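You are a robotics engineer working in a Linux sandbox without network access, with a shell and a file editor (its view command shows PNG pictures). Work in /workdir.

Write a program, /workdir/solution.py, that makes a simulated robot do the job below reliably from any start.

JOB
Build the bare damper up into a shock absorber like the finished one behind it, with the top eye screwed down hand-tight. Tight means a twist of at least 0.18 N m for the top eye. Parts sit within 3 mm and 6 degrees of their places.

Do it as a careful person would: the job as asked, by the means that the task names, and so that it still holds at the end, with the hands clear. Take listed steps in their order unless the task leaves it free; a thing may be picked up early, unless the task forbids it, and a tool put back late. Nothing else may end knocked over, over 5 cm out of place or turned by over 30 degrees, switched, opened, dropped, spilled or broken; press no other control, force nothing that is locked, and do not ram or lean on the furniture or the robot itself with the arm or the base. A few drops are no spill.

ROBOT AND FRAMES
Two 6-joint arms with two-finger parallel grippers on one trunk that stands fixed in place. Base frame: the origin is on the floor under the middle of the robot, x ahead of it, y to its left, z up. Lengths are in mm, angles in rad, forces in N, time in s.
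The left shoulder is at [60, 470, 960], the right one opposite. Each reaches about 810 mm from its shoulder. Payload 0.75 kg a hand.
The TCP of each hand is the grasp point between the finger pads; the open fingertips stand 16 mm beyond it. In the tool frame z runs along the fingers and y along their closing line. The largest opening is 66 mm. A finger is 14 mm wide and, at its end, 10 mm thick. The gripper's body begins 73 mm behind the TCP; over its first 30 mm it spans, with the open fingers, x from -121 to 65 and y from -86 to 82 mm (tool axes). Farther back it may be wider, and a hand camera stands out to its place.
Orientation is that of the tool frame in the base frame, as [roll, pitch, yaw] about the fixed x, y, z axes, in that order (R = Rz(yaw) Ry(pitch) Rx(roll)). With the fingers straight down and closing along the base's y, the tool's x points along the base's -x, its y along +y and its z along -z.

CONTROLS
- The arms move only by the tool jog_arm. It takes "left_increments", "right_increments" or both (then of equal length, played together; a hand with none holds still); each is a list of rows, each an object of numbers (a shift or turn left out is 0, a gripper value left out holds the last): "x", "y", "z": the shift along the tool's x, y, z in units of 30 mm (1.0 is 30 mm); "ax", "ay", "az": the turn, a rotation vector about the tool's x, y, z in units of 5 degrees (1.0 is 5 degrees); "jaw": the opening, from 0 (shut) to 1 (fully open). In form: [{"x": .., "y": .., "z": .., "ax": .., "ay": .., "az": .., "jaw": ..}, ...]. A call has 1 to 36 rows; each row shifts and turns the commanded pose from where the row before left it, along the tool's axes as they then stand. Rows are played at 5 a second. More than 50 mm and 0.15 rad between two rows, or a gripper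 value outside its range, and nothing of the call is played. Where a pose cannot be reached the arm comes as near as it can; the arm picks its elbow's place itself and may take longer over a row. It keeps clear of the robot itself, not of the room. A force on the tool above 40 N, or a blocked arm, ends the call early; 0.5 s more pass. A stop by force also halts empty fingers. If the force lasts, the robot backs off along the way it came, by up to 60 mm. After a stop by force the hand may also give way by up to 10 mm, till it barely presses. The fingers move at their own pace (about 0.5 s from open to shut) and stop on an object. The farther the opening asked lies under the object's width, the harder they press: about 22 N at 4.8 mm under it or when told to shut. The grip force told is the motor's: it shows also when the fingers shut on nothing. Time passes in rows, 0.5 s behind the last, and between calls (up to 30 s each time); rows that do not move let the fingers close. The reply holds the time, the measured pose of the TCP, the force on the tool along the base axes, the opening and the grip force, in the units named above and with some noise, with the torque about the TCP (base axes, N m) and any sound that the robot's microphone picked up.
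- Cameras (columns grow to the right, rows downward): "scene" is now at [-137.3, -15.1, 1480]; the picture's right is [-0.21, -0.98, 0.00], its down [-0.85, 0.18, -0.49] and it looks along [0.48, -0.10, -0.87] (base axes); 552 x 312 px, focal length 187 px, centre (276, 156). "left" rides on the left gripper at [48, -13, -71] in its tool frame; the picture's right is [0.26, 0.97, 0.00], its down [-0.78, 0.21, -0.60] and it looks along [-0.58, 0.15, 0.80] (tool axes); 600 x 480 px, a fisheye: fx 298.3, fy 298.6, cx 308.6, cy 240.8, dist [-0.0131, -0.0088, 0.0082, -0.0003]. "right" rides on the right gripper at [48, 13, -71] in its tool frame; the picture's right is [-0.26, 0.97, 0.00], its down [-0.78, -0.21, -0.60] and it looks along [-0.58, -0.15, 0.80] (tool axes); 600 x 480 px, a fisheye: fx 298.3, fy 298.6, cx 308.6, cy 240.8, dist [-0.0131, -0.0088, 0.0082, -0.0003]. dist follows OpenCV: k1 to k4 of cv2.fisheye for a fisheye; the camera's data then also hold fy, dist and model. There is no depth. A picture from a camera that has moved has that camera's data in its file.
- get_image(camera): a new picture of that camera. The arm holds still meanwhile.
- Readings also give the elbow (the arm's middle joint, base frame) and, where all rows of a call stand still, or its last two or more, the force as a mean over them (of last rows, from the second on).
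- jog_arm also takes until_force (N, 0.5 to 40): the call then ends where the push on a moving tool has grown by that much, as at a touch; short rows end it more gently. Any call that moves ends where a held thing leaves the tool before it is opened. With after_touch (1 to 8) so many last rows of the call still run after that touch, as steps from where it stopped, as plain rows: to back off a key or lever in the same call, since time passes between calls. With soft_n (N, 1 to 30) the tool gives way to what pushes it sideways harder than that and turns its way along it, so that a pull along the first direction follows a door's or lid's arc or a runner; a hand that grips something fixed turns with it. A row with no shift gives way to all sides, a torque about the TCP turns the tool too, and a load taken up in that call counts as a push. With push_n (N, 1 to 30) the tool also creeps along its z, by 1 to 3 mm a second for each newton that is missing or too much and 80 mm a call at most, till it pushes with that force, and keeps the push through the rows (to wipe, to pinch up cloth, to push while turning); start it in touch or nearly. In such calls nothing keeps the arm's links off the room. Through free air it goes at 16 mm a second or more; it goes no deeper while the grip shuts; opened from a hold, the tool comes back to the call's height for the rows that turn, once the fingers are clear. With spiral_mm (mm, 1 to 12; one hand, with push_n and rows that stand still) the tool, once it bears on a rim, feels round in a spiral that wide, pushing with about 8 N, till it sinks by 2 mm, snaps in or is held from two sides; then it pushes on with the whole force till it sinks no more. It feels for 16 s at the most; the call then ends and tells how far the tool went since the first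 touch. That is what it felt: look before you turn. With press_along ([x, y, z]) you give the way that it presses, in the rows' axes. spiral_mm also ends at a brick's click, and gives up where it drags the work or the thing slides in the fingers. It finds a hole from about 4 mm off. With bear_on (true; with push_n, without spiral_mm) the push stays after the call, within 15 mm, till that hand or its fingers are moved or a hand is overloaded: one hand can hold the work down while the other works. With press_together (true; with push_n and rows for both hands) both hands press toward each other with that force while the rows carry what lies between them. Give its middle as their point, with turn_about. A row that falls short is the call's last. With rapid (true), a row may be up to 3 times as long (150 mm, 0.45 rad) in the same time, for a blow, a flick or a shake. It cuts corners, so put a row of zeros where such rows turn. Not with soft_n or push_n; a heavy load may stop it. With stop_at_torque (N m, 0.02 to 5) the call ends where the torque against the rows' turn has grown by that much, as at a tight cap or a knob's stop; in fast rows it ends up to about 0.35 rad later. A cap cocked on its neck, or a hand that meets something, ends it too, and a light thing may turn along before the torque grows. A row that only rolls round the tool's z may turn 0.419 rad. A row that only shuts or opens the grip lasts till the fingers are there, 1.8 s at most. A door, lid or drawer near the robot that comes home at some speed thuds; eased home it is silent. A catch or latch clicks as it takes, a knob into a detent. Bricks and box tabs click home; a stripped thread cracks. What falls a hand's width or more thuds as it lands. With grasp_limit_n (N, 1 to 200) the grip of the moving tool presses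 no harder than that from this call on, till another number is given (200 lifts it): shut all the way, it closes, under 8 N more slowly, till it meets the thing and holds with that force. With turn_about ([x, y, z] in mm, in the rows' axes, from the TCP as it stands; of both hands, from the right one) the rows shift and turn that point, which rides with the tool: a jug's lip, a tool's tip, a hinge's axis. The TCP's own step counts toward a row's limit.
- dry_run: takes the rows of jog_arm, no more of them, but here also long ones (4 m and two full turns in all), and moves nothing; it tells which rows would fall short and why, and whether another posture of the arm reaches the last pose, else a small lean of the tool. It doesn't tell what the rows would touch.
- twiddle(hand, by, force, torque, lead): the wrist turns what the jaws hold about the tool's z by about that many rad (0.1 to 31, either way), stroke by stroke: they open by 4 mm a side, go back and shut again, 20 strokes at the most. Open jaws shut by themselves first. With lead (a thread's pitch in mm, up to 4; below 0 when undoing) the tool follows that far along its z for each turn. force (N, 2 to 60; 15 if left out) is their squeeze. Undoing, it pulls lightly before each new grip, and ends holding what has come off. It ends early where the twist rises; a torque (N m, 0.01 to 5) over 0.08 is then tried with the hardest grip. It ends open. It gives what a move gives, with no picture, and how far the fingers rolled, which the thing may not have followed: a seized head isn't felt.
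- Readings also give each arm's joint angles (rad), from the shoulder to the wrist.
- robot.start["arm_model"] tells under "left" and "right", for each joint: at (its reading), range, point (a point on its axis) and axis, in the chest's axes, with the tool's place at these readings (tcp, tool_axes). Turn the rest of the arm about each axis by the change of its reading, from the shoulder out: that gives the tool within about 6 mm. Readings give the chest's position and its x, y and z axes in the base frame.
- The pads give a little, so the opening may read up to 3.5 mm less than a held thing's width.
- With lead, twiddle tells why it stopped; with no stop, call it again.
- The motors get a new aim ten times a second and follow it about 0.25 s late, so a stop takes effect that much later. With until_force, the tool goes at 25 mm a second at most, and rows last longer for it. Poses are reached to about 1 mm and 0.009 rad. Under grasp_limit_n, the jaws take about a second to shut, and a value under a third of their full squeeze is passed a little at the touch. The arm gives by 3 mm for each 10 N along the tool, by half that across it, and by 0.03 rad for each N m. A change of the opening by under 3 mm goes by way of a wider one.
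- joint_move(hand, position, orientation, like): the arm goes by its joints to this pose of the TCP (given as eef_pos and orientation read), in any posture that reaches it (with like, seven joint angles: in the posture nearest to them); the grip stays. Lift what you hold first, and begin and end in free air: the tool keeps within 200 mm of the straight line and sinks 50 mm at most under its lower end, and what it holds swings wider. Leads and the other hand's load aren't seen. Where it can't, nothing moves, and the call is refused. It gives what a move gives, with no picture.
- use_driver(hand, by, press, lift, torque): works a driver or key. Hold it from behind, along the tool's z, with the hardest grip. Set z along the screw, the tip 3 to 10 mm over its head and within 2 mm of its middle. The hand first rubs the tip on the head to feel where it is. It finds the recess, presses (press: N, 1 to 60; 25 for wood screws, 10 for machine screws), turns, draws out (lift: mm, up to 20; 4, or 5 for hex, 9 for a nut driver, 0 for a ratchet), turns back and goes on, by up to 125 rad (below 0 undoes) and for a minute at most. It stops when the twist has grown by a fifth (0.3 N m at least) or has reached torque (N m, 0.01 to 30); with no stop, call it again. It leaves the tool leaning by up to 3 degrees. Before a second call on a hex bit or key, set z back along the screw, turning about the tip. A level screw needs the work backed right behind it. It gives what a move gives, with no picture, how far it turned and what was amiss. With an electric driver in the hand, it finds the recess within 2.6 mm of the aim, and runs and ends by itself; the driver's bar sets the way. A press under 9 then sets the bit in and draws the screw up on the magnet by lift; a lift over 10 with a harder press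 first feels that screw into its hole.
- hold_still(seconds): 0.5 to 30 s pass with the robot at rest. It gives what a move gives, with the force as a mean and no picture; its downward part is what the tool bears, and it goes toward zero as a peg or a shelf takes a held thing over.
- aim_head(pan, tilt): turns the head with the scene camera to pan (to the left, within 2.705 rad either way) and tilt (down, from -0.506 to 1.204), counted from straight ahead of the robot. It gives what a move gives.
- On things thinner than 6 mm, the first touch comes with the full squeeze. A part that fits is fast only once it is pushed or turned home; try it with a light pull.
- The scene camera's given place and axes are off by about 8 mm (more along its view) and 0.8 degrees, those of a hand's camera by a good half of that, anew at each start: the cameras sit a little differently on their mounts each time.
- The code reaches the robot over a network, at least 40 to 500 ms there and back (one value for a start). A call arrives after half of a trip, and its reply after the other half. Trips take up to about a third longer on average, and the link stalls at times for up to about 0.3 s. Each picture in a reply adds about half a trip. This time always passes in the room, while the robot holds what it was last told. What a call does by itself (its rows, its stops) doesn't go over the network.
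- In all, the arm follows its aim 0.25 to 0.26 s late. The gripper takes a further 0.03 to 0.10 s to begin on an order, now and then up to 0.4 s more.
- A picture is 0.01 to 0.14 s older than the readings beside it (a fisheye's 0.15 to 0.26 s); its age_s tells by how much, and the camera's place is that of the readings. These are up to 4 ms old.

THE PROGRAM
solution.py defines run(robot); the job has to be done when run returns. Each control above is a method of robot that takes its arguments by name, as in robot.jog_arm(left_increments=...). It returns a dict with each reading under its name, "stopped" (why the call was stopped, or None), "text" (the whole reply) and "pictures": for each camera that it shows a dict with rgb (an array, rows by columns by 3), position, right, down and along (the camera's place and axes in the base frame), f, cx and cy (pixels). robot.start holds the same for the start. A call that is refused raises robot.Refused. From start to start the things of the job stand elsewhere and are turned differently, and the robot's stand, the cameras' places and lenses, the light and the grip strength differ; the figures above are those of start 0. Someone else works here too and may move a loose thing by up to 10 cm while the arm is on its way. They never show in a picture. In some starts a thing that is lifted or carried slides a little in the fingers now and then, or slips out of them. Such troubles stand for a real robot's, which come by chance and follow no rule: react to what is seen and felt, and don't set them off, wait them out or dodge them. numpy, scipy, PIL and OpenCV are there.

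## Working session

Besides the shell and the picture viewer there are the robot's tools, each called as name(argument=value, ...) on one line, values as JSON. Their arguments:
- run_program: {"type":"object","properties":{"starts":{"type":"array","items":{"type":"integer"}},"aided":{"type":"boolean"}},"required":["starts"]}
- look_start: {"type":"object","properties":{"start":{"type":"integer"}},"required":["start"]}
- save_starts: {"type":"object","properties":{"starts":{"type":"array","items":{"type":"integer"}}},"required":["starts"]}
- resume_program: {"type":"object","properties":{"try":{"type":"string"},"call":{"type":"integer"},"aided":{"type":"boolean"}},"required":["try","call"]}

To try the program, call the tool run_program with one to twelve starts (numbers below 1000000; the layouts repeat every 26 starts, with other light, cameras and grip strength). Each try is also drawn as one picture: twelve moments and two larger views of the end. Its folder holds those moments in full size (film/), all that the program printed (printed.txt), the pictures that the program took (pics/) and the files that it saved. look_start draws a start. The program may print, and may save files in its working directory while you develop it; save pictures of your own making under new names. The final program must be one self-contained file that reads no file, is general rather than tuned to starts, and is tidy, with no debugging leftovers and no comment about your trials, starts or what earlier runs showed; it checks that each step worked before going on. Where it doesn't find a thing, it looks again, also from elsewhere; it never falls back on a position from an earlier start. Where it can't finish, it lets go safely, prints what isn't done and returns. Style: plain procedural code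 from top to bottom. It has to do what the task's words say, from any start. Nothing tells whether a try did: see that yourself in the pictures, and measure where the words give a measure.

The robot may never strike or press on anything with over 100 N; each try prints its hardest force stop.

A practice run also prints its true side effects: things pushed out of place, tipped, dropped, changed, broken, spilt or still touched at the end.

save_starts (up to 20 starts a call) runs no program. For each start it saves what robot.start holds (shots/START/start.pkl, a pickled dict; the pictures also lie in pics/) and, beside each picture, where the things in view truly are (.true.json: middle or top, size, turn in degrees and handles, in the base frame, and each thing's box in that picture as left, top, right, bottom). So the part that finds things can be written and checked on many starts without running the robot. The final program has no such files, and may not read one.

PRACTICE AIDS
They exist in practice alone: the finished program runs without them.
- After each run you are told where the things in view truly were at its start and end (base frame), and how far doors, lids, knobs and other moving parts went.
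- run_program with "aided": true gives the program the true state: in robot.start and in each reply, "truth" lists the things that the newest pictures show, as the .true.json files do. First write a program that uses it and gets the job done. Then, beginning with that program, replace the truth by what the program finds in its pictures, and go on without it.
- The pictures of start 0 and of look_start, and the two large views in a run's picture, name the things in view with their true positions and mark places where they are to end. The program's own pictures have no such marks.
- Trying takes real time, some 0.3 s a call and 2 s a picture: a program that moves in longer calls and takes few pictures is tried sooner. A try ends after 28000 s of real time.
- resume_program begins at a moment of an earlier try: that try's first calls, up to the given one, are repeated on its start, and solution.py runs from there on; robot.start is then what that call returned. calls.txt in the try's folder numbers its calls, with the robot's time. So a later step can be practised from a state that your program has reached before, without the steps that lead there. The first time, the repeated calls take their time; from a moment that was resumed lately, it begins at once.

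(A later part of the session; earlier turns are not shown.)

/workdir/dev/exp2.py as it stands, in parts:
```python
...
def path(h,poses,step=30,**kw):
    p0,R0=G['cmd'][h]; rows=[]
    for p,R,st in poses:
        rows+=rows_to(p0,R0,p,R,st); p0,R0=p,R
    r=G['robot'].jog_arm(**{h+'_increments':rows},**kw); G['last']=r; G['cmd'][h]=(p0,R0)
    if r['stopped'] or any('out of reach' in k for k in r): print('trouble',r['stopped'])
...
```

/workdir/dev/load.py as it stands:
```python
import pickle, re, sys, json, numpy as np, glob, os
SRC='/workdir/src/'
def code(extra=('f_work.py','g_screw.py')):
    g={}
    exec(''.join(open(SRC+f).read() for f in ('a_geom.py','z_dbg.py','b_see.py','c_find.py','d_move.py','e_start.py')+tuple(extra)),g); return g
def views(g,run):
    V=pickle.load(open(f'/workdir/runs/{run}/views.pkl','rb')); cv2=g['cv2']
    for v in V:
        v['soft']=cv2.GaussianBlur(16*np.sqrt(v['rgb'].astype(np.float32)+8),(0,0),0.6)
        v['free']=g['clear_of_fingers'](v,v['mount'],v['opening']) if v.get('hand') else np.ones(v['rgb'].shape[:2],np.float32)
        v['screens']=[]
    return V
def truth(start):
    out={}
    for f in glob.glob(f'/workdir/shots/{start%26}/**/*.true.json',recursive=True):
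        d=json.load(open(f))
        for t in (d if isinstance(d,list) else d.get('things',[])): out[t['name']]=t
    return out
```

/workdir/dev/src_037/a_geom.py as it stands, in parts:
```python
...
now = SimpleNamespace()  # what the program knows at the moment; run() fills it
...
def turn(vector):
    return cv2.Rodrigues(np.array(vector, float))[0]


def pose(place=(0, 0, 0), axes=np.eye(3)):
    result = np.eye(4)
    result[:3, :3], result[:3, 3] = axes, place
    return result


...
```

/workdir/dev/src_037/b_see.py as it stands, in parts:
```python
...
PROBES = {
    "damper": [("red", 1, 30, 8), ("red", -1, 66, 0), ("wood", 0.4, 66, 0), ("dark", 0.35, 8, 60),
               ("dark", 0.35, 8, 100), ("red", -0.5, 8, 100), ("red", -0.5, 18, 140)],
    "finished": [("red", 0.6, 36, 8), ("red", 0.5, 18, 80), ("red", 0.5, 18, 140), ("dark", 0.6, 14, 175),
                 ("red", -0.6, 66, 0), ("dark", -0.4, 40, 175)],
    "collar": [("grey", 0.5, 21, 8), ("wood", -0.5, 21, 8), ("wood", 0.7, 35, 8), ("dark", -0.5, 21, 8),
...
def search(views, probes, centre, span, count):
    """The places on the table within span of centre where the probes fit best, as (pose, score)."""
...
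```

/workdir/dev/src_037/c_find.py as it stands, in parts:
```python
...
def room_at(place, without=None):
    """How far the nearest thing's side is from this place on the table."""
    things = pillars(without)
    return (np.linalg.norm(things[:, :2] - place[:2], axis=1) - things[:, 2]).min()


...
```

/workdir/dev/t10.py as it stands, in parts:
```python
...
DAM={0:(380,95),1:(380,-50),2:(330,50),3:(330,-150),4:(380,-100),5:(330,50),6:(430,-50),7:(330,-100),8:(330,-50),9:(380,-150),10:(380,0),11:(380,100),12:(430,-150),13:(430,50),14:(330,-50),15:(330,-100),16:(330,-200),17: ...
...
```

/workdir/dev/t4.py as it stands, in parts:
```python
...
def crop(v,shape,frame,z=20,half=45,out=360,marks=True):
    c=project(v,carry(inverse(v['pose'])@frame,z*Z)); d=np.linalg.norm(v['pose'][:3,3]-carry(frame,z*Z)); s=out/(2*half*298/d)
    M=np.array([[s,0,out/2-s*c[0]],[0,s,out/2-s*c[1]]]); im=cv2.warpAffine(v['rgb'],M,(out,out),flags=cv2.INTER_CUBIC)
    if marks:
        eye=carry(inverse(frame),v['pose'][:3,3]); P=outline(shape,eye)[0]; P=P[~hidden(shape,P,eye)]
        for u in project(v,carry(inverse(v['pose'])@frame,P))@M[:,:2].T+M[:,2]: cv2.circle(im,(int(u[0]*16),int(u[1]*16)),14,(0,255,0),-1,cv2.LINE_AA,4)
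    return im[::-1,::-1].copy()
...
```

```bash
cd /workdir; cat runs/037_start134/printed.txt; awk '{printf "%s:%s:%s  ", $1,$2,$4}' runs/037_start134/calls.txt; echo; ls runs/037_start134/pics/*.png | xargs -n1 basename | tr '\n' ' '; ls runs/037_start134 runs/037_start134/film
```

```text
Stopped, as the fingers do not get hold of the bump stop. Not done: fit the bump stop, fit the spring, fit the cap, fit the top eye, screw the top eye down.
1:2.8:jog_arm  2:3.6:joint_move  3:6.0:jog_arm  4:6.8:joint_move  5:8.1:aim_head  6:8.2:get_image  7:15.5:jog_arm  8:15.6:get_image  9:21.6:jog_arm  10:21.7:get_image  11:28.5:jog_arm  12:28.6:get_image  13:34.1:jog_arm  14:34.1:get_image  15:40.2:jog_arm  16:44.0:jog_arm  17:44.1:get_image  18:49.8:jog_arm  19:49.9:get_image  20:57.3:jog_arm  21:57.4:get_image  22:63.0:jog_arm  23:63.1:get_image  24:77.2:jog_arm  25:78.4:jog_arm  26:78.5:get_image  27:81.8:jog_arm  28:81.9:get_image  29:84.8:jog_arm  30:86.9:jog_arm  31:88.1:jog_arm  32:96.0:jog_arm  33:103.0:jog_arm  34:103.1:get_image  35:107.6:jog_arm  36:107.7:get_image  37:109.4:jog_arm  38:111.0:jog_arm  39:113.0:jog_arm  40:115.0:jog_arm  41:117.3:jog_arm  42:119.7:jog_arm  43:121.7:jog_arm  44:123.9:jog_arm  45:131.5:jog_arm  46:131.8:get_image  47:134.4:jog_arm  48:136.2:jog_arm  49:137.4:jog_arm  50:142.1:jog_arm  51:150.2:jog_arm  52:152.8:jog_arm  53:152.9:get_image  54:161.9:jog_arm  55:164.2:jog_arm  56:164.3:get_image  57:167.3:jog_arm  58:167.4:get_image  59:171.8:jog_arm  60:177.9:jog_arm  61:179.1:jog_arm  62:180.5:jog_arm  63:187.3:jog_arm  64:188.1:joint_move  65:188.2:get_image  66:195.7:jog_arm  67:195.8:get_image  68:198.4:jog_arm  69:198.6:get_image  70:202.9:jog_arm  71:208.8:jog_arm  72:210.2:jog_arm  73:211.6:jog_arm  74:218.4:jog_arm  75:219.3:joint_move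  76:219.4:get_image  77:226.5:jog_arm  78:226.6:get_image  79:229.3:jog_arm  80:229.4:get_image  81:233.7:jog_arm  82:239.3:jog_arm  83:240.5:jog_arm  84:241.7:jog_arm  85:248.6:jog_arm  86:249.4:joint_move  87:249.5:get_image  88:256.4:jog_arm  89:256.5:get_image  90:259.1:jog_arm  91:259.1:get_image  92:263.8:jog_arm  93:269.4:jog_arm  94:270.8:jog_arm  95:272.2:jog_arm  96:279.1:jog_arm  97:279.9:joint_move  98:280.0:get_image  99:287.0:jog_arm  100:287.1:get_image  101:289.7:jog_arm  102:289.8:get_image  103:294.3:jog_arm  104:299.9:jog_arm  105:301.3:jog_arm  106:302.7:jog_arm  107:309.6:jog_arm  108:310.4:joint_move  109:310.5:get_image  110:317.7:jog_arm  111:317.8:get_image  112:320.6:jog_arm  113:320.7:get_image  114:325.8:jog_arm  115:331.4:jog_arm  116:332.6:jog_arm  117:334.0:jog_arm  118:340.8:jog_arm  119:341.7:joint_move  120:341.8:get_image  121:349.0:jog_arm  122:349.1:get_image  123:351.8:jog_arm  124:351.9:get_image  125:356.3:jog_arm  126:362.1:jog_arm  127:363.5:jog_arm  128:364.8:jog_arm  129:371.6:jog_arm  130:372.4:joint_move  131:372.5:get_image  132:379.7:jog_arm  133:379.8:get_image  134:382.6:jog_arm  135:382.7:get_image  136:387.8:jog_arm  137:393.4:jog_arm  138:394.6:jog_arm  139:395.9:jog_arm  140:403.7:jog_arm  
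000_left.png 000_right.png 000_scene.png 007_scene.png 010_left.png 013_left.png 016_left.png 019_left.png 023_right.png 026_right.png 029_right.png 032_right.png 036_right.png 038_right.png 047_right.png 049_right.png 063_right.png 072_right.png 076_right.png 078_right.png 087_right.png 089_right.png 092_right.png 100_right.png 103_right.png 105_right.png 113_right.png 116_right.png 118_right.png 126_right.png 129_right.png 131_right.png 139_right.png 141_right.png 144_right.png 152_right.png 154_right.png 156_right.png 164_right.png 166_right.png 169_right.png runs/037_start134:
calls.txt
film
film.png
pics
printed.txt
solution.py

runs/037_start134/film:
00_0s.png
01_16s.png
02_40s.png
03_63s.png
04_96s.png
05_124s.png
06_150s.png
07_198s.png
08_239s.png
09_287s.png
10_362s.png
11_404s.png
```

View /workdir/runs/037_start134/film.png

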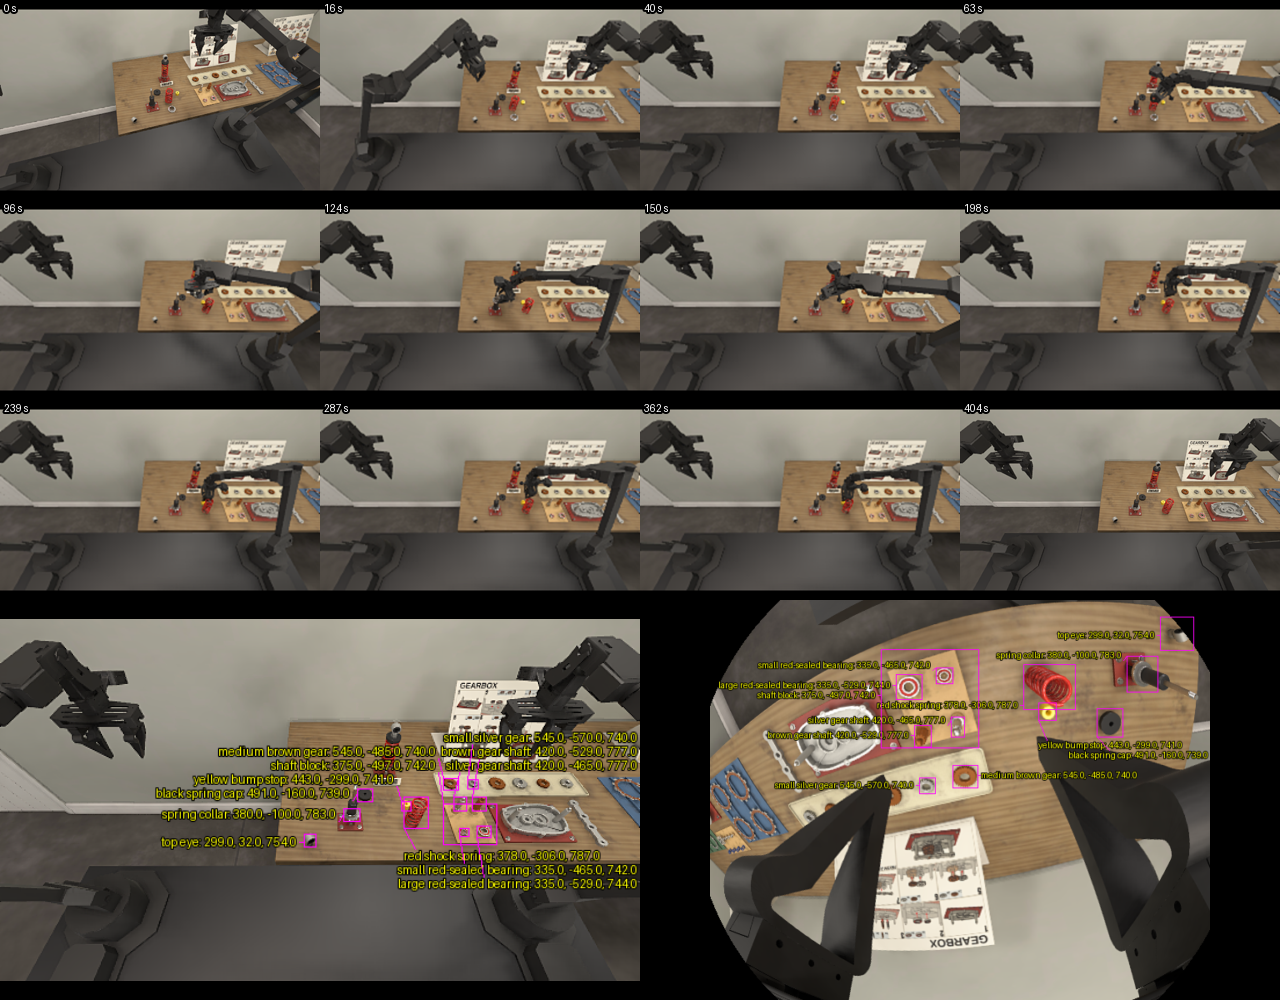

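```bash
cd /workdir && cat > dev/mp.py <<'E'
import sys, json
from PIL import Image, ImageDraw
run, names = sys.argv[1], sys.argv[2:]
rows=(len(names)+3)//4
W=Image.new('RGB',(4*450,rows*360))
for k,n in enumerate(names):
    i=Image.open(f'/workdir/runs/{run}/pics/{n}.png').convert('RGB').rotate(180).resize((450,360))
    d=json.load(open(f'/workdir/runs/{run}/pics/{n}.json'))
    ImageDraw.Draw(i).text((5,5),n+' '+str([round(v) for v in d['position']]),fill=(255,255,0))
    W.paste(i,((k%4)*450,(k//4)*360))
W.save('/workdir/dev/m.png')
E
python3 dev/mp.py 037_start134 026_right 032_right 036_right 038_right 047_right 072_right 076_right 078_right 087_right 089_right 092_right 100_right
```

```text
(no output)
```

View /workdir/dev/m.png

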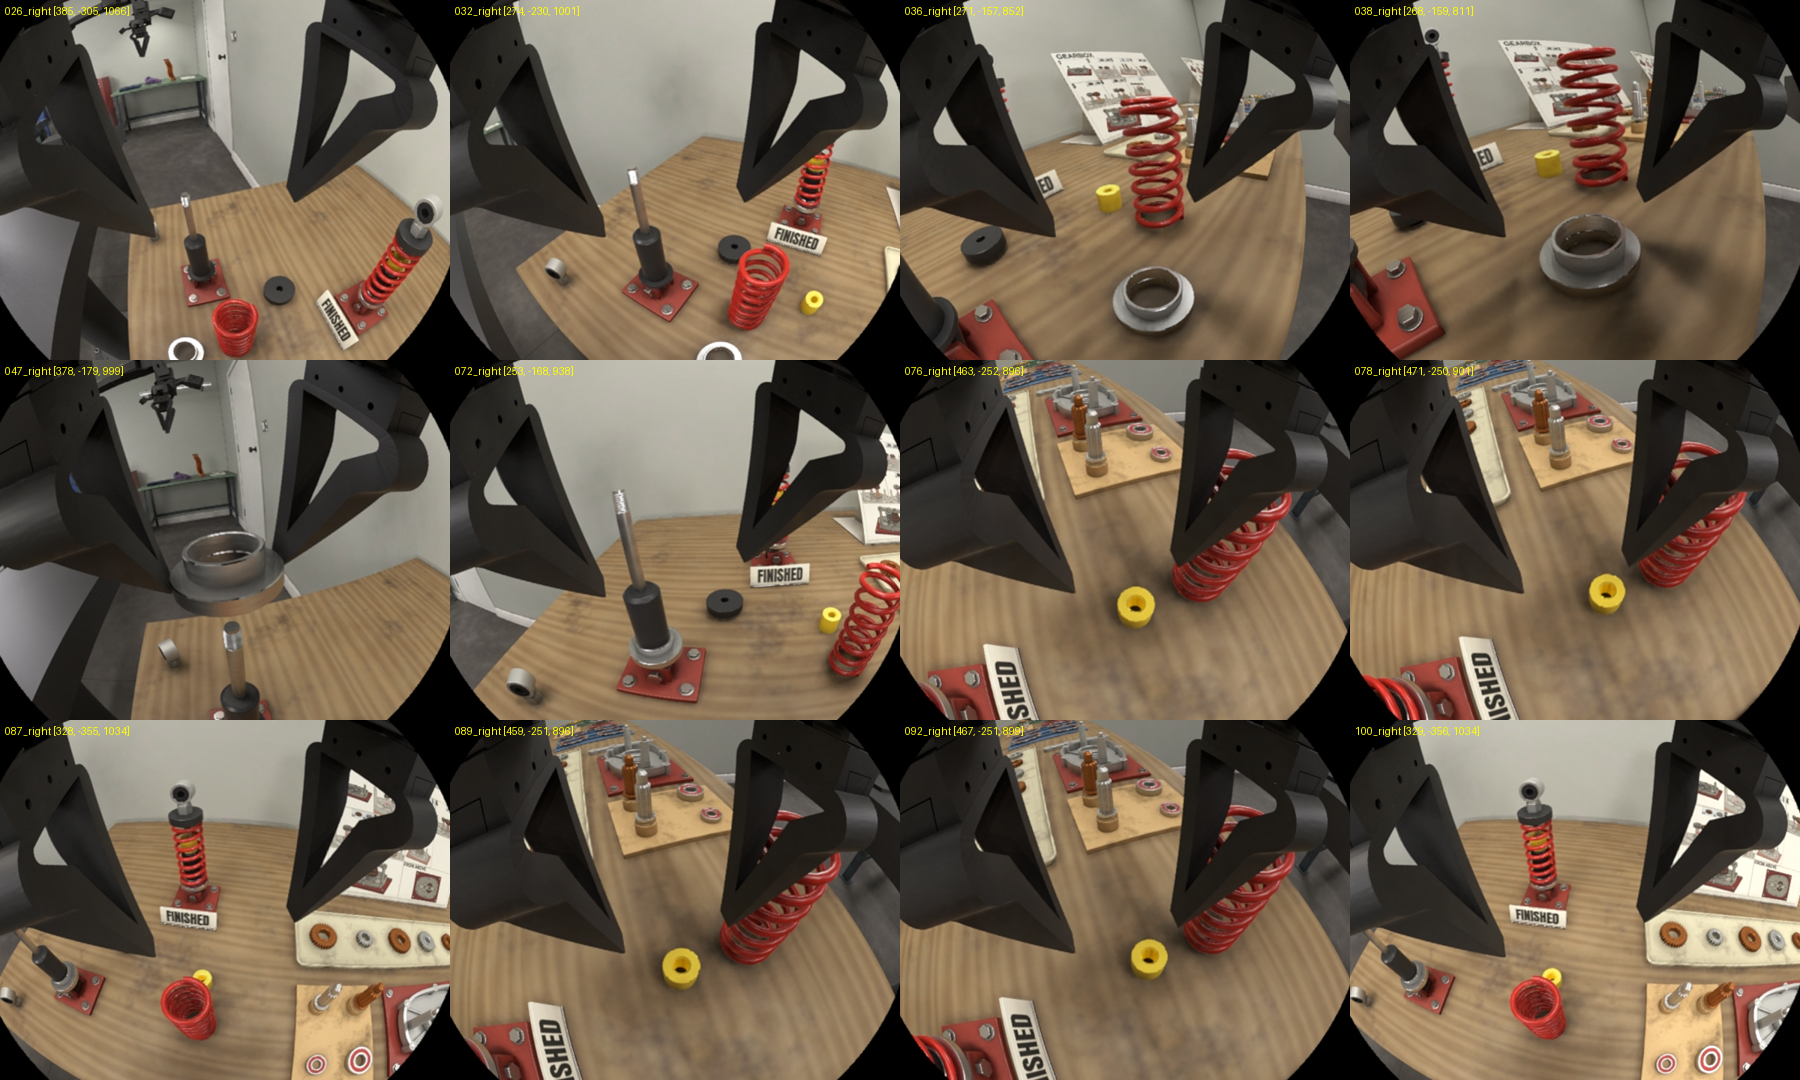

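```bash
cd /workdir && grep -n "def jog" -A20 src/d_move.py; grep -h -i "stopped\|out of reach" runs/0{21,22,23,24,25,26,27,28,30,31,32,36}_*/log.txt | cut -c1-200 | sed 's/^ *[0-9.]* //' | sed 's/[-0-9.]\+/N/g' | sort | uniq -c | sort -rn | head -20; python3 -c "
from PIL import Image
print(Image.open('runs/037_start134/film/08_239s.png').size, Image.open('runs/037_start134/pics/007_scene.png').size)"; cat runs/037_start134/pics/007_scene.json
```

```text
80:def jog(hand, rows, **options):
81-    """Play rows. True if they all ran; if not, the robot's command starts anew from where the arm is."""
82-    for first in range(0, len(rows), 36):
83-        now.reading = now.robot.jog_arm(**{hand + "_increments": rows[first:first + 36]}, **options)
84-        ran = not now.reading["stopped"] and not any("out of reach" in key for key in now.reading)
85-        if not ran:
86-            now.command[hand], now.adrift[hand] = read_joints(hand), True
87-            note("  jog", hand, options, now.reading["stopped"], extras(now.reading))  # DBG
88-        if now.held and not holds(hand, now.held.name):
89-            name, now.last_seen[now.held.name], now.held = now.held.name, held_frame(hand)[:3, 3], None
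90-            raise Lost(name, hand)
91-        if not ran:
92-            return False
93-    return True
94-
95-
96-def anchor(hand):
97-    """Rows only shift the robot's command, so after a stop or a push it is set outright, in free air."""
98-    tool = pose(shoulder(hand)) @ chain(now.command[hand])[-1]
99-    try:
100-        now.reading = now.robot.joint_move(hand=hand, position=tool[:3, 3].tolist(),
     20   jog right {'stop_at_torque': N} stopped in row N (right hand): the torque grew by the amount asked; the commanded pose is now the measured one {}
     19   jog right {} None {'right hand out of reach, approached as far as the arm can': 'row N (row N: joint N at its end (N is at the shoulder); short by N mm and N rad)'}
     14   jog left {} stopped in row N (left hand): the held thing left the tool; the commanded pose is now the measured one {}
      9   jog right {} stopped in row N (right hand): the held thing left the tool; the commanded pose is now the measured one {}
      5   jog left {'stop_at_torque': N} stopped in row N (left hand): the torque grew by the amount asked; the commanded pose is now the measured one {}
      4   jog left {} stopped in row N (left hand): the held thing left the tool; the commanded pose is now the measured one {'heard': 'thud'}
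      1   jog right {} None {'right hand out of reach, approached as far as the arm can': "row N (row N: the arm would meet the robot's body; short by N mm and N rad)"}
      1   jog left {} stopped in row N (left hand): the held thing left the tool; the commanded pose is now the measured one {'heard': 'thud, thud'}
      1   jog left {} stopped in row N (left hand): the force on the tool passed its limit at N N (the readings are from after the stop); the commanded pose is now the measured one {'stops so far': 'N,
      1   jog left {} stopped in row N (left hand): the force on the tool passed its limit at N N (the readings are from after the stop); the commanded pose is now the measured one {'stops so far': 'N
      1   jog left {} None {'left hand out of reach, approached as far as the arm can': 'row N (row N: joint N at its end (N is at the shoulder); short by N mm and N rad)'}
(640, 400) (552, 312)
{"position": [-124.9, 0.1, 1491.8], "right": [0.0012, -1.0, 0.0], "down": [-0.7833, -0.001, -0.6216], "along": [0.6216, 0.0008, -0.7833], "f": 233.7, "cx": 276.0, "cy": 156.0, "age_s": 0.024}grep: runs/021_*/log.txt: No such file or directory
grep: runs/022_*/log.txt: No such file or directory
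```

View /workdir/runs/037_start134/film/08_239s.png

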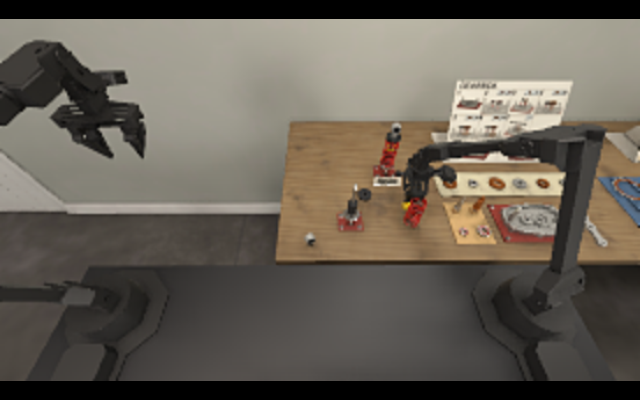

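View /workdir/runs/037_start134/pics/007_scene.png

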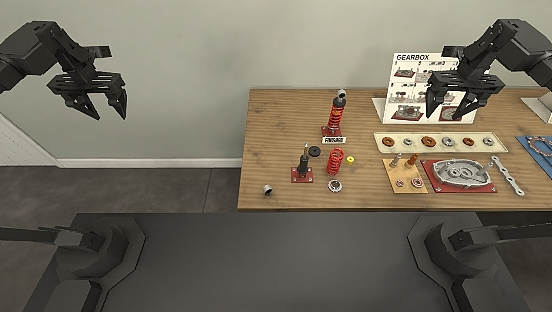

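```bash
cd /workdir && cat > dev/t24.py <<'E'
import sys,re,glob,json,pickle,os; sys.path.insert(0,'dev')
from load import *
from PIL import Image
g=code(); globals().update(g)
exec(re.search(r'DAM=\{.*?\}',open('dev/t10.py').read()).group(0)); DAM[0]=(375,92); DAM[13]=(410,56)
seen=pickle.load(open('dev/seen.pkl','rb'))
def mk(rgb,d):
    v=dict(rgb=rgb,f=d['f'],cx=d['cx'],cy=d['cy'],screens=[],free=np.ones(rgb.shape[:2],np.float32))
    v['pose']=pose(d['position'],np.column_stack([d['right'],d['down'],d['along']])); return v
A=[];B=[]
for run in sorted(glob.glob('runs/029_*')+glob.glob('runs/03[3457]_*')):
    st=int(run.split('start')[1])%26
    f=sorted(glob.glob(run+'/pics/*_scene.png'))[1]; d=json.load(open(f[:-3]+'json'))
    v=mk(np.array(Image.open(f).convert('RGB')),d)
    dam=search([v],PROBES['damper'],np.array([420,0]),330,1)[0][0]
    now.damper=dam; now.fitted={}; now.loose={}; now.rest={}
    now.finished=[dam@pose(axes=turn((np.pi/4 if st in(0,) else 0)*Z))@pose((234,-154,0))]
    if st==13: now.finished=[search([v],PROBES['finished'],dam[:3,3],420,1)[0][0]]
    place=np.r_[np.array(seen[st]['red shock spring']['centre'][:2])-DAM[st]+dam[:2,3],730]
    def best(v):
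        for fr,c in search([v],PROBES['spring'],place,130,3):
            if room_at(fr[:3,3])>0: return c,*(fr[:2,3]-place[:2])
        return 0,0,0
    r=best(v); A.append(r); line='%s  %.2f (%3.0f %3.0f) |'%(run[5:],*r)
    for ff in sorted(glob.glob(run+'/film/*.png')):
        t=int(re.search(r'_(\d+)s',ff).group(1))
        if 12<t<185:
            im=Image.open(ff).convert('RGB').crop((0,19,640,381)).resize((552,312),Image.BICUBIC)
            r=best(mk(np.array(im),d)); B.append(r); line+=' %d: %.2f(%3.0f %3.0f)'%(t,*r)
    print(line)
E
python3 dev/t24.py
```

```text
029_start102  1.30 ( -9   6) | 26: 1.32( -6   6) 53: 1.32( -6   6) 79: 1.32( -6   6) 120: 1.32( -6   6) 162: 1.31( -6   3)
029_start103  1.29 ( 12  -6) | 27: 1.30( -6  -6) 49: 0.46( 36 -30) 80: 1.30( -6  -6) 125: 1.30( -6  -6) 164: 1.30( -6  -6)
029_start104  1.25 ( -6   0) | 20: 0.00(  6 -117) 47: 0.00(105 -15) 74: 0.00(117 -24) 109: 0.00(102 -18) 139: 0.00(123 -24) 171: 0.00(108 -24)
029_start105  1.28 (  9   0) | 27: 1.28( -6  -3) 49: 0.17(-21  -6) 80: 1.29(  9   0) 122: 1.28(  9   0) 153: 1.29( 15   3)
029_start106  1.28 (  6   9) | 21: 1.29(  3  12) 48: 1.30(  0  12) 69: 1.30(  0  12) 107: 0.99(-27  -9) 141: 1.29(  0   9) 183: 1.30(  0  12)
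029_start107  1.29 ( 12  -3) | 27: 1.31(  9  -3) 47: 1.27(  9  -6) 80: 1.31(  9  -3) 121: 1.31(  9  -3) 156: 1.31(  9  -3)
029_start108  1.29 (  3   0) | 28: 1.30(  3   0) 48: 1.29(  3   0) 94: 1.29( 93  -6) 114: 1.11(117 -15) 155: 0.93(120   3)
029_start109  1.30 ( -6   6) | 40: 1.29( -9   6) 67: 1.30(-12   6) 126: 1.31( -9   6)
033_start110  1.30 (  6  -3) | 27: 1.32(  0  -3) 48: 1.09( -9  -3) 73: 1.33(  3  -3) 114: 1.33(  3  -3) 144: 1.33(  0  -3) 178: 1.33(  0  -3)
033_start111  1.31 (  6   0) | 26: 1.31(  3   0) 46: 1.31(  3   0) 74: 1.29(  3   0) 114: 1.31(  3   0) 151: 1.31(  3   0) 178: 1.31(  3   0)
033_start112  1.31 (  3  -3) | 29: 1.33(  3  -3) 60: 1.33(  3  -3) 103: 1.33(  3  -3) 135: 1.33(  3  -3) 177: 1.33(  3  -3)
033_start113  1.13 ( 15  -6) | 23: 0.56(-129   9) 42: 1.09( 15  -9) 90: 1.17(  9  -3) 112: 0.85( 36  -6) 152: 1.03( 18  -6) 180: 0.88( 54 -15)
033_start114  1.30 (  0  -3) | 25: 1.31(  3   0) 52: 1.32(  0   0) 70: 1.32(  0   0) 102: 1.30( -3   0) 137: 1.32(  0   0) 184: 1.32(  3   0)
033_start115  1.30 ( -3   0) | 30: 1.30(  9  -3) 63: 1.29(  9  -3) 95: 1.29(  6  -3) 132: 1.29(  9  -3) 172: 1.29(  9  -3)
033_start116  1.30 ( 12  -3) | 26: 1.28( -9  -3) 50: 1.30( -9  -6) 89: 1.30( -9  -3) 119: 1.31( -9  -6) 153: 1.30( -9  -6)
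033_start117  1.28 (  0  -6) | 24: 1.30( 24   3) 50: 1.31( 24   3) 75: 1.31( 24   3) 110: 1.31( 24   3) 144: 0.42(114 -60)
034_start118  1.29 (  3   3) | 25: 1.30(  3   3) 49: 1.28( 21   3) 80: 1.30(  3   3) 128: 1.30( 21   3) 170: 1.28( 21   3)
034_start119  1.29 ( 12   0) | 26: 1.30(  0   0) 53: 1.30(  0   0) 79: 1.30(  0   0) 120: 1.30(  0   0) 150: 1.30(  0   0)
034_start120  1.30 ( -9   0) | 25: 0.11(-69   9) 44: 1.30(  3   0) 95: 1.30(  3   0) 112: 1.31(  3   0) 149: 1.30(  3   0) 182: 1.30(  3   0)
034_start121  1.30 ( 12   3) | 26: 1.31( 15   3) 46: 0.36(-57   3) 79: 1.31( 15   3) 125: 1.31( 15   3) 155: 1.12(-15   3)
034_start122  1.26 ( 18   0) | 24: 1.27( 12   0) 56: 1.27( 15   0) 79: 0.92( 45   6) 121: 1.26( 15   0) 159: 0.00(  0   0)
034_start123  1.31 ( -6   6) | 30: 1.32( -6   3) 50: 1.32( -6   3) 78: 1.32( -9   3) 120: 1.32( -6   3) 166: 1.32( -6   3)
034_start124  1.29 (  9  -3) | 28: 1.29(  6  -3) 50: 1.29(  6  -3) 82: 1.31(  9  -3) 130: 0.00(  0   0) 174: 0.43( 42   9)
034_start125  1.28 (  6  -6) | 27: 1.31(  3  -6) 46: 1.18(  0  -3) 78: 1.31(  3  -3) 121: 1.31(  3  -3) 149: 1.30(  0  -6)
035_start126  1.30 (-12  -6) | 30: 0.48(-42  -9) 58: 1.31( -9  -9) 93: 0.36( 72   0) 117: 1.30( -6  -9) 154: 1.30( -6  -9)
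035_start127  1.32 ( -3   0) | 22: 1.29( -3  -3) 42: 1.27( -6  -3) 80: 1.26( -6  -3) 102: 1.27( -6  -3) 138: 1.26(  6   0) 168: 1.27(  6   0)
035_start128  1.31 ( -9   6) | 23: 1.30( -6   3) 52: 1.31( -6   6) 86: 1.30( -6   6) 114: 1.31( -6   6) 146: 1.29(  6  -3) 177: 1.31( -6   3)
035_start129  1.30 ( 24   0) | 26: 1.24(  0   3) 53: 1.31(  6   3) 77: 1.31(  6   3) 110: 1.31(  6   3) 149: 1.31(  6   3)
035_start131  1.28 ( 24   3) | 27: 1.27( 18   3) 46: 0.25(-30   3) 76: 1.27( 18   6) 114: 1.26( 24   3) 155: 1.27( 24   3) 184: 1.26(  0  -3)
037_start130  1.27 (  0   0) | 26: 1.26(  9   3) 52: 1.26(  9   3) 80: 1.26(  9   3) 115: 1.26(  9   3) 148: 1.26(  9   3)
037_start132  1.29 ( -3   0) | 25: 1.30( -3   0) 52: 1.29( -3   0) 77: 1.30( -3   0) 113: 1.29(  0   0) 155: 1.29( -3   0)
037_start133  1.31 (  9  -3) | 26: 0.40( 42 -123) 48: 1.31(  0   0) 91: 1.30(  0   0) 115: 1.28(  6   3) 165: 1.30(  0   0)
037_start134  1.29 ( -3   0) | 16: 1.29(  9  -3) 40: 1.29( 15  -6) 63: 1.15( -3   3) 96: 1.30(-12 -90) 124: 1.31(-12 -90) 150: 1.30(-12 -90)
037_start135  1.30 ( -3   3) | 25: 1.30(  9  -3) 54: 1.29( 12  -3) 75: 0.56(-36   6) 107: 1.29( 12  -3) 149: 1.29( 12  -3)
037_start136  1.30 (  9   0) | 24: 1.31(  6  -3) 50: 1.31(  6  -3) 74: 1.31(  6  -3) 110: 1.32(  6   0) 151: 1.31(  6  -3)
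037_start137  1.31 ( -6   3) | 25: 1.30(  3  -3) 50: 1.30(  3  -3) 83: 1.30(  3  -3) 112: 1.31(  3  -3) 151: 1.30( -6   3)
037_start152  1.30 ( -6  -3) | 26: 1.30(  9  -6) 52: 1.30(  6  -3) 77: 1.31(  6  -3) 112: 1.30(  6  -3) 149: 1.30(  6  -3)
```

```bash
cd /workdir/src && grep -n "def travel" -A16 d_move.py; grep -n "def awkwardness" -A16 d_move.py; grep -n "def pick(" -A32 f_work.py; grep -n "def install" -A32 f_work.py; grep -n "def put_down" -A22 f_work.py; sed -n 14,34p a_geom.py; grep -n "def begin" -A18 e_start.py; grep -n "def take_picture" -A10 b_see.py; cat p_lib.py h_run.py
```

```text
184:def travel(hand, goal, gap=None):
185-    """Bring the hand to goal from above, with the other hand parked."""
186-    for other in SIDE:
187-        if other != hand:
188-            park(other)
189-    now.parked[hand] = False
190-    if not any(follow(hand, route(hand, goal), 25 if now.held else 35, gap) for _ in range(3)):
191-        raise Unfinished(f"the {hand} arm is blocked on its way")
192-    if now.adrift[hand]:
193-        anchor(hand)
194-
195-
196-def rest_pose(hand):
197-    """High up in front of the hand's own shoulder."""
198-    return pose(shoulder(hand) + [270, 40 * SIDE[hand], 140], leaning(0, 0))
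199-
200-
249:def awkwardness(hand, tool, rise, gap, things):
250-    """How bad a pose is that the hand comes down to from rise above it."""
251-    leeway = min(slack(hand, tool), slack(hand, raised(tool, rise)))
252-    if leeway < -0.05:
253-        return 2 * IMPOSSIBLE
254-    points, joints = carry(tool, bulk(hand, gap)), joints_for(hand, tool)
255-    room = min(clearance(points, things), clearance(forearm(hand, joints), things) - FOREARM_RADIUS,
256-               carry(tool, np.vstack([HAND_BULK, CAMERA_BULK]))[:, 2].min() - TABLE)
257-    strayed = (np.linalg.norm(points[:, :2] - now.damper[:2, 3], axis=1) * (points[:, 2] < TABLE + 105)).max()
258-    stretch = max(0.95 - joints_for(hand, raised(tool, rise))[2], 0)
259-    return (IMPOSSIBLE * (leeway < 0 or room < 3) + (max(22 - room, 0) / 7) ** 2 + 6 * max(0.25 - leeway, 0)
260-            + 4 * stretch + max(strayed - WORK_AREA, 0) / 20 + 0.5 * abs(joints[3]) + 0.15 * abs(joints[5]))
261-
262-
263-def least_awkward(hand, tools, rise, gap, things):
264-    return min(((awkwardness(hand, tool, rise, gap, things), tool) for tool in tools), key=lambda pair: pair[0])
265-
41:def pick(hand, name, planned):
42-    """Grip a loose part in about the planned tool pose. True if the hand then holds it."""
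43-    part, expected = PARTS[name], now.loose[name]
44-    on_table, round_about = expected[2, 3] < TABLE + 20, name != "top eye" and abs(now.rest[name][2, 2]) > 0.9
45-    travel(hand, raised(planned, part.height - part.tips + 45), grip_gap(name))
46-    for height in (part.height - part.tips + 8, 6):
47-        if on_table and not look_closely(hand, name):
48-            return False
49-        frame = pose(now.loose[name][:3, 3], expected[:3, :3]) if round_about else now.loose[name]
50-        tool = frame @ inverse(expected) @ planned
51-        glide(hand, raised(tool, height))
52-    glide(hand, tool, 3, free=False)
53-    set_fingers(hand, 0)
54-    note("gripped", name, opening(hand), now.reading[hand + "_gripper_force"])  # DBG
55-    if not holds(hand, name):
56-        set_fingers(hand, grip_gap(name))
57-        forget(name)
58-        return False
59-    centred = inverse(tool_pose(hand)) @ now.loose.pop(name)
60-    centred[1, 3] = 0
61-    now.held = SimpleNamespace(name=name, hand=hand, taken=centred @ now.rest[name], pose=centred @ now.rest[name])
62-    if on_table and not (lies(now.rest[name]) and name in now.stood):
63-        now.stood[name] = frame[:3, 3]
64-    if not on_table:
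65-        draw_off(hand)
66-    return True
67-
68-
69-def all_round(place):
70-    return [pose(place, turn(heading * Z)) for heading in ALL_ROUND]
71-
72-
73-def put_down(rest, frames):
380:def install(name):
381-    """Bring a part to its place on the damper, and see that it is there."""
382-    for _ in range(8):
383-        try:
384-            hand, tilt = take(name)
385-            if not put_on(hand, name, tilt):
386-                put_back()
387-                continue
388-            now.last_seen[name] = held_frame(hand)[:3, 3]
389-            let_go(hand)
390-        except Lost as loss:
391-            print(f"Looking again, as {loss}.")
392-            hand = loss.hand
393-            if np.linalg.norm(now.last_seen[name][:2] - now.damper[:2, 3]) > 25:
394-                continue
395-        frame = find_on_damper(hand, name, PARTS[name].seat)
396-        if frame is not None and seated(frame, PARTS[name].seat):
397-            now.fitted[name] = frame
398-            return
399-        if frame is not None:
400-            now.loose[name], now.rest[name] = now.damper @ frame, STANDING
401-    raise Unfinished(f"the {name} does not go onto the damper")
402-
403-
73:def put_down(rest, frames):
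74-    """Set the held part on the table with this rest, in the handiest of these frames."""
75-    name, hand = now.held.name, now.held.hand
76-    grip = now.held.taken if name in DISCS else now.held.pose
77-    tool = setting_pose(hand, name, grip, rest, frames)[1]
78-    frame = tool @ grip @ inverse(rest)
79-    travel(hand, raised(tool, 35))
80-    if name not in DISCS:
81-        look_at_held(hand)
82-        tool = frame @ rest @ inverse(now.held.pose)
83-    glide(hand, raised(tool, 8))
84-    glide(hand, raised(tool, -2), 3, free=False)
85-    if np.linalg.norm((tool_pose(hand) - tool)[:3, 3]) > 20:
86-        raise Unfinished(f"the {name} does not get down to the table")
87-    now.held, now.loose[name], now.rest[name] = None, frame, rest
88-    set_fingers(hand, grip_gap(name))
89-
90-
91-def stand_up(name):
92-    """Stand up a fallen part; where that is awkward, first lay it in a handier direction. False if no hand can."""
93-    raising = lying_grips(name, (0.55, 0.65, 0.8))
94-    turning = lying_grips(name, (-0.7, -0.35, 0, 0.35, 0.7), (-0.6, 0, 0.6) if name == "top eye" else (0,))
95-    for reluctance in (6, 40):
DECK_EDGE, DECK_TOP = 172, 834  # the robot's own deck
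SIDE = {"right": 1, "left": -1}

now = SimpleNamespace()  # what the program knows at the moment; run() fills it


class Unfinished(Exception):
    """A step did not work; the text tells what is amiss."""


class Lost(Unfinished):
    """The held part is no longer between the fingers."""

    def __init__(self, name, hand):
        super().__init__(f"the {name} has left the fingers")
        self.hand = hand


# ---------------------------------------------------------------- poses

def turn(vector):
3:def begin(robot):
4-    now.robot, now.reading = robot, robot.start
5-    now.robot = Counted(robot)  # DBG
6-    now.command = {hand: read_joints(hand) + SAG for hand in SIDE}
7-    now.adrift = {hand: True for hand in SIDE}
8-    now.leads = {hand: LEADS.copy() for hand in SIDE}
9-    now.parked = {hand: False for hand in SIDE}
10-    now.errors = {hand: np.zeros(len(ARM_DOUBT)) for hand in SIDE}
11-    now.doubt = {hand: np.eye(len(ARM_DOUBT)) for hand in SIDE}
12-    now.mount = {hand: drawn_mount(hand) for hand in SIDE}
13-    now.mount_score = {hand: 0.0 for hand in SIDE}
14-    now.sightings = {hand: [] for hand in SIDE}
15-    now.damper, now.held, now.finished = None, None, []
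16-    now.loose, now.rest, now.fitted, now.last_seen, now.stood = {}, {}, {}, {}, {}
17-
18-
19-def find_damper():
20-    """Find the damper and the finished shock roughly, with the head camera."""
21-    for hand in SIDE:
295:def take_picture(camera):
296-    view = dict(now.robot.get_image(camera=camera)["pictures"][camera], screens=[])
297-    view["soft"] = cv2.GaussianBlur(16 * np.sqrt(view["rgb"].astype(np.float32) + 8), (0, 0), 0.6)
298-    view["free"] = np.ones(view["rgb"].shape[:2], np.float32)
299-    view["pose"] = pose(view["position"], np.column_stack([view["right"], view["down"], view["along"]]))
300-    return view
301-
302-
303-def measure_mount(hand, view):
304-    """Find from the edges of the open fingers how the camera sits on the tool."""
305-    edges = []
def say(hand, tag):  # DBG
    r = now.reading; t = tool_pose(hand)  # DBG
    note(tag, "tool", t[:3, 3] - now.damper[:3, 3], "lean", np.degrees(t[:2, 2]), "q5 %.2f" % read_joints(hand)[5], "F", r[hand + "_contact_force"], "twist", twist_felt(hand), "w", opening(hand), [(t["centre"], t["yaw"]) for t in r.get("truth", []) if t["name"] == "top eye"])  # DBG
# ---------------------------------------------------------------- the job

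def clear_hands():
    """Put down what is still held, and take both hands away from the work."""
    try:
        if now.held:
            put_back()
    except (Unfinished, now.robot.Refused) as trouble:
        print("The part in the hand was not put back:", trouble)
    for hand in SIDE:
        if now.damper is not None and not now.held:
            park(hand)


def run(robot):
    begin(robot)
    to_do = [f"fit the {name}" for name in PARTS] + ["screw the top eye down"]
    try:
        survey()
        for name in PARTS:
            checkpoint(name)  # DBG
            install(name)
            to_do.pop(0)
        checkpoint("screw")  # DBG
        screw_down()
        print("The shock absorber is built and its top eye is tight.")
    except (Unfinished, robot.Refused) as trouble:
        print(f"Stopped, as {trouble}. Not done: {', '.join(to_do)}.")
    finally:  # DBG
        dump()  # DBG
    clear_hands()
```

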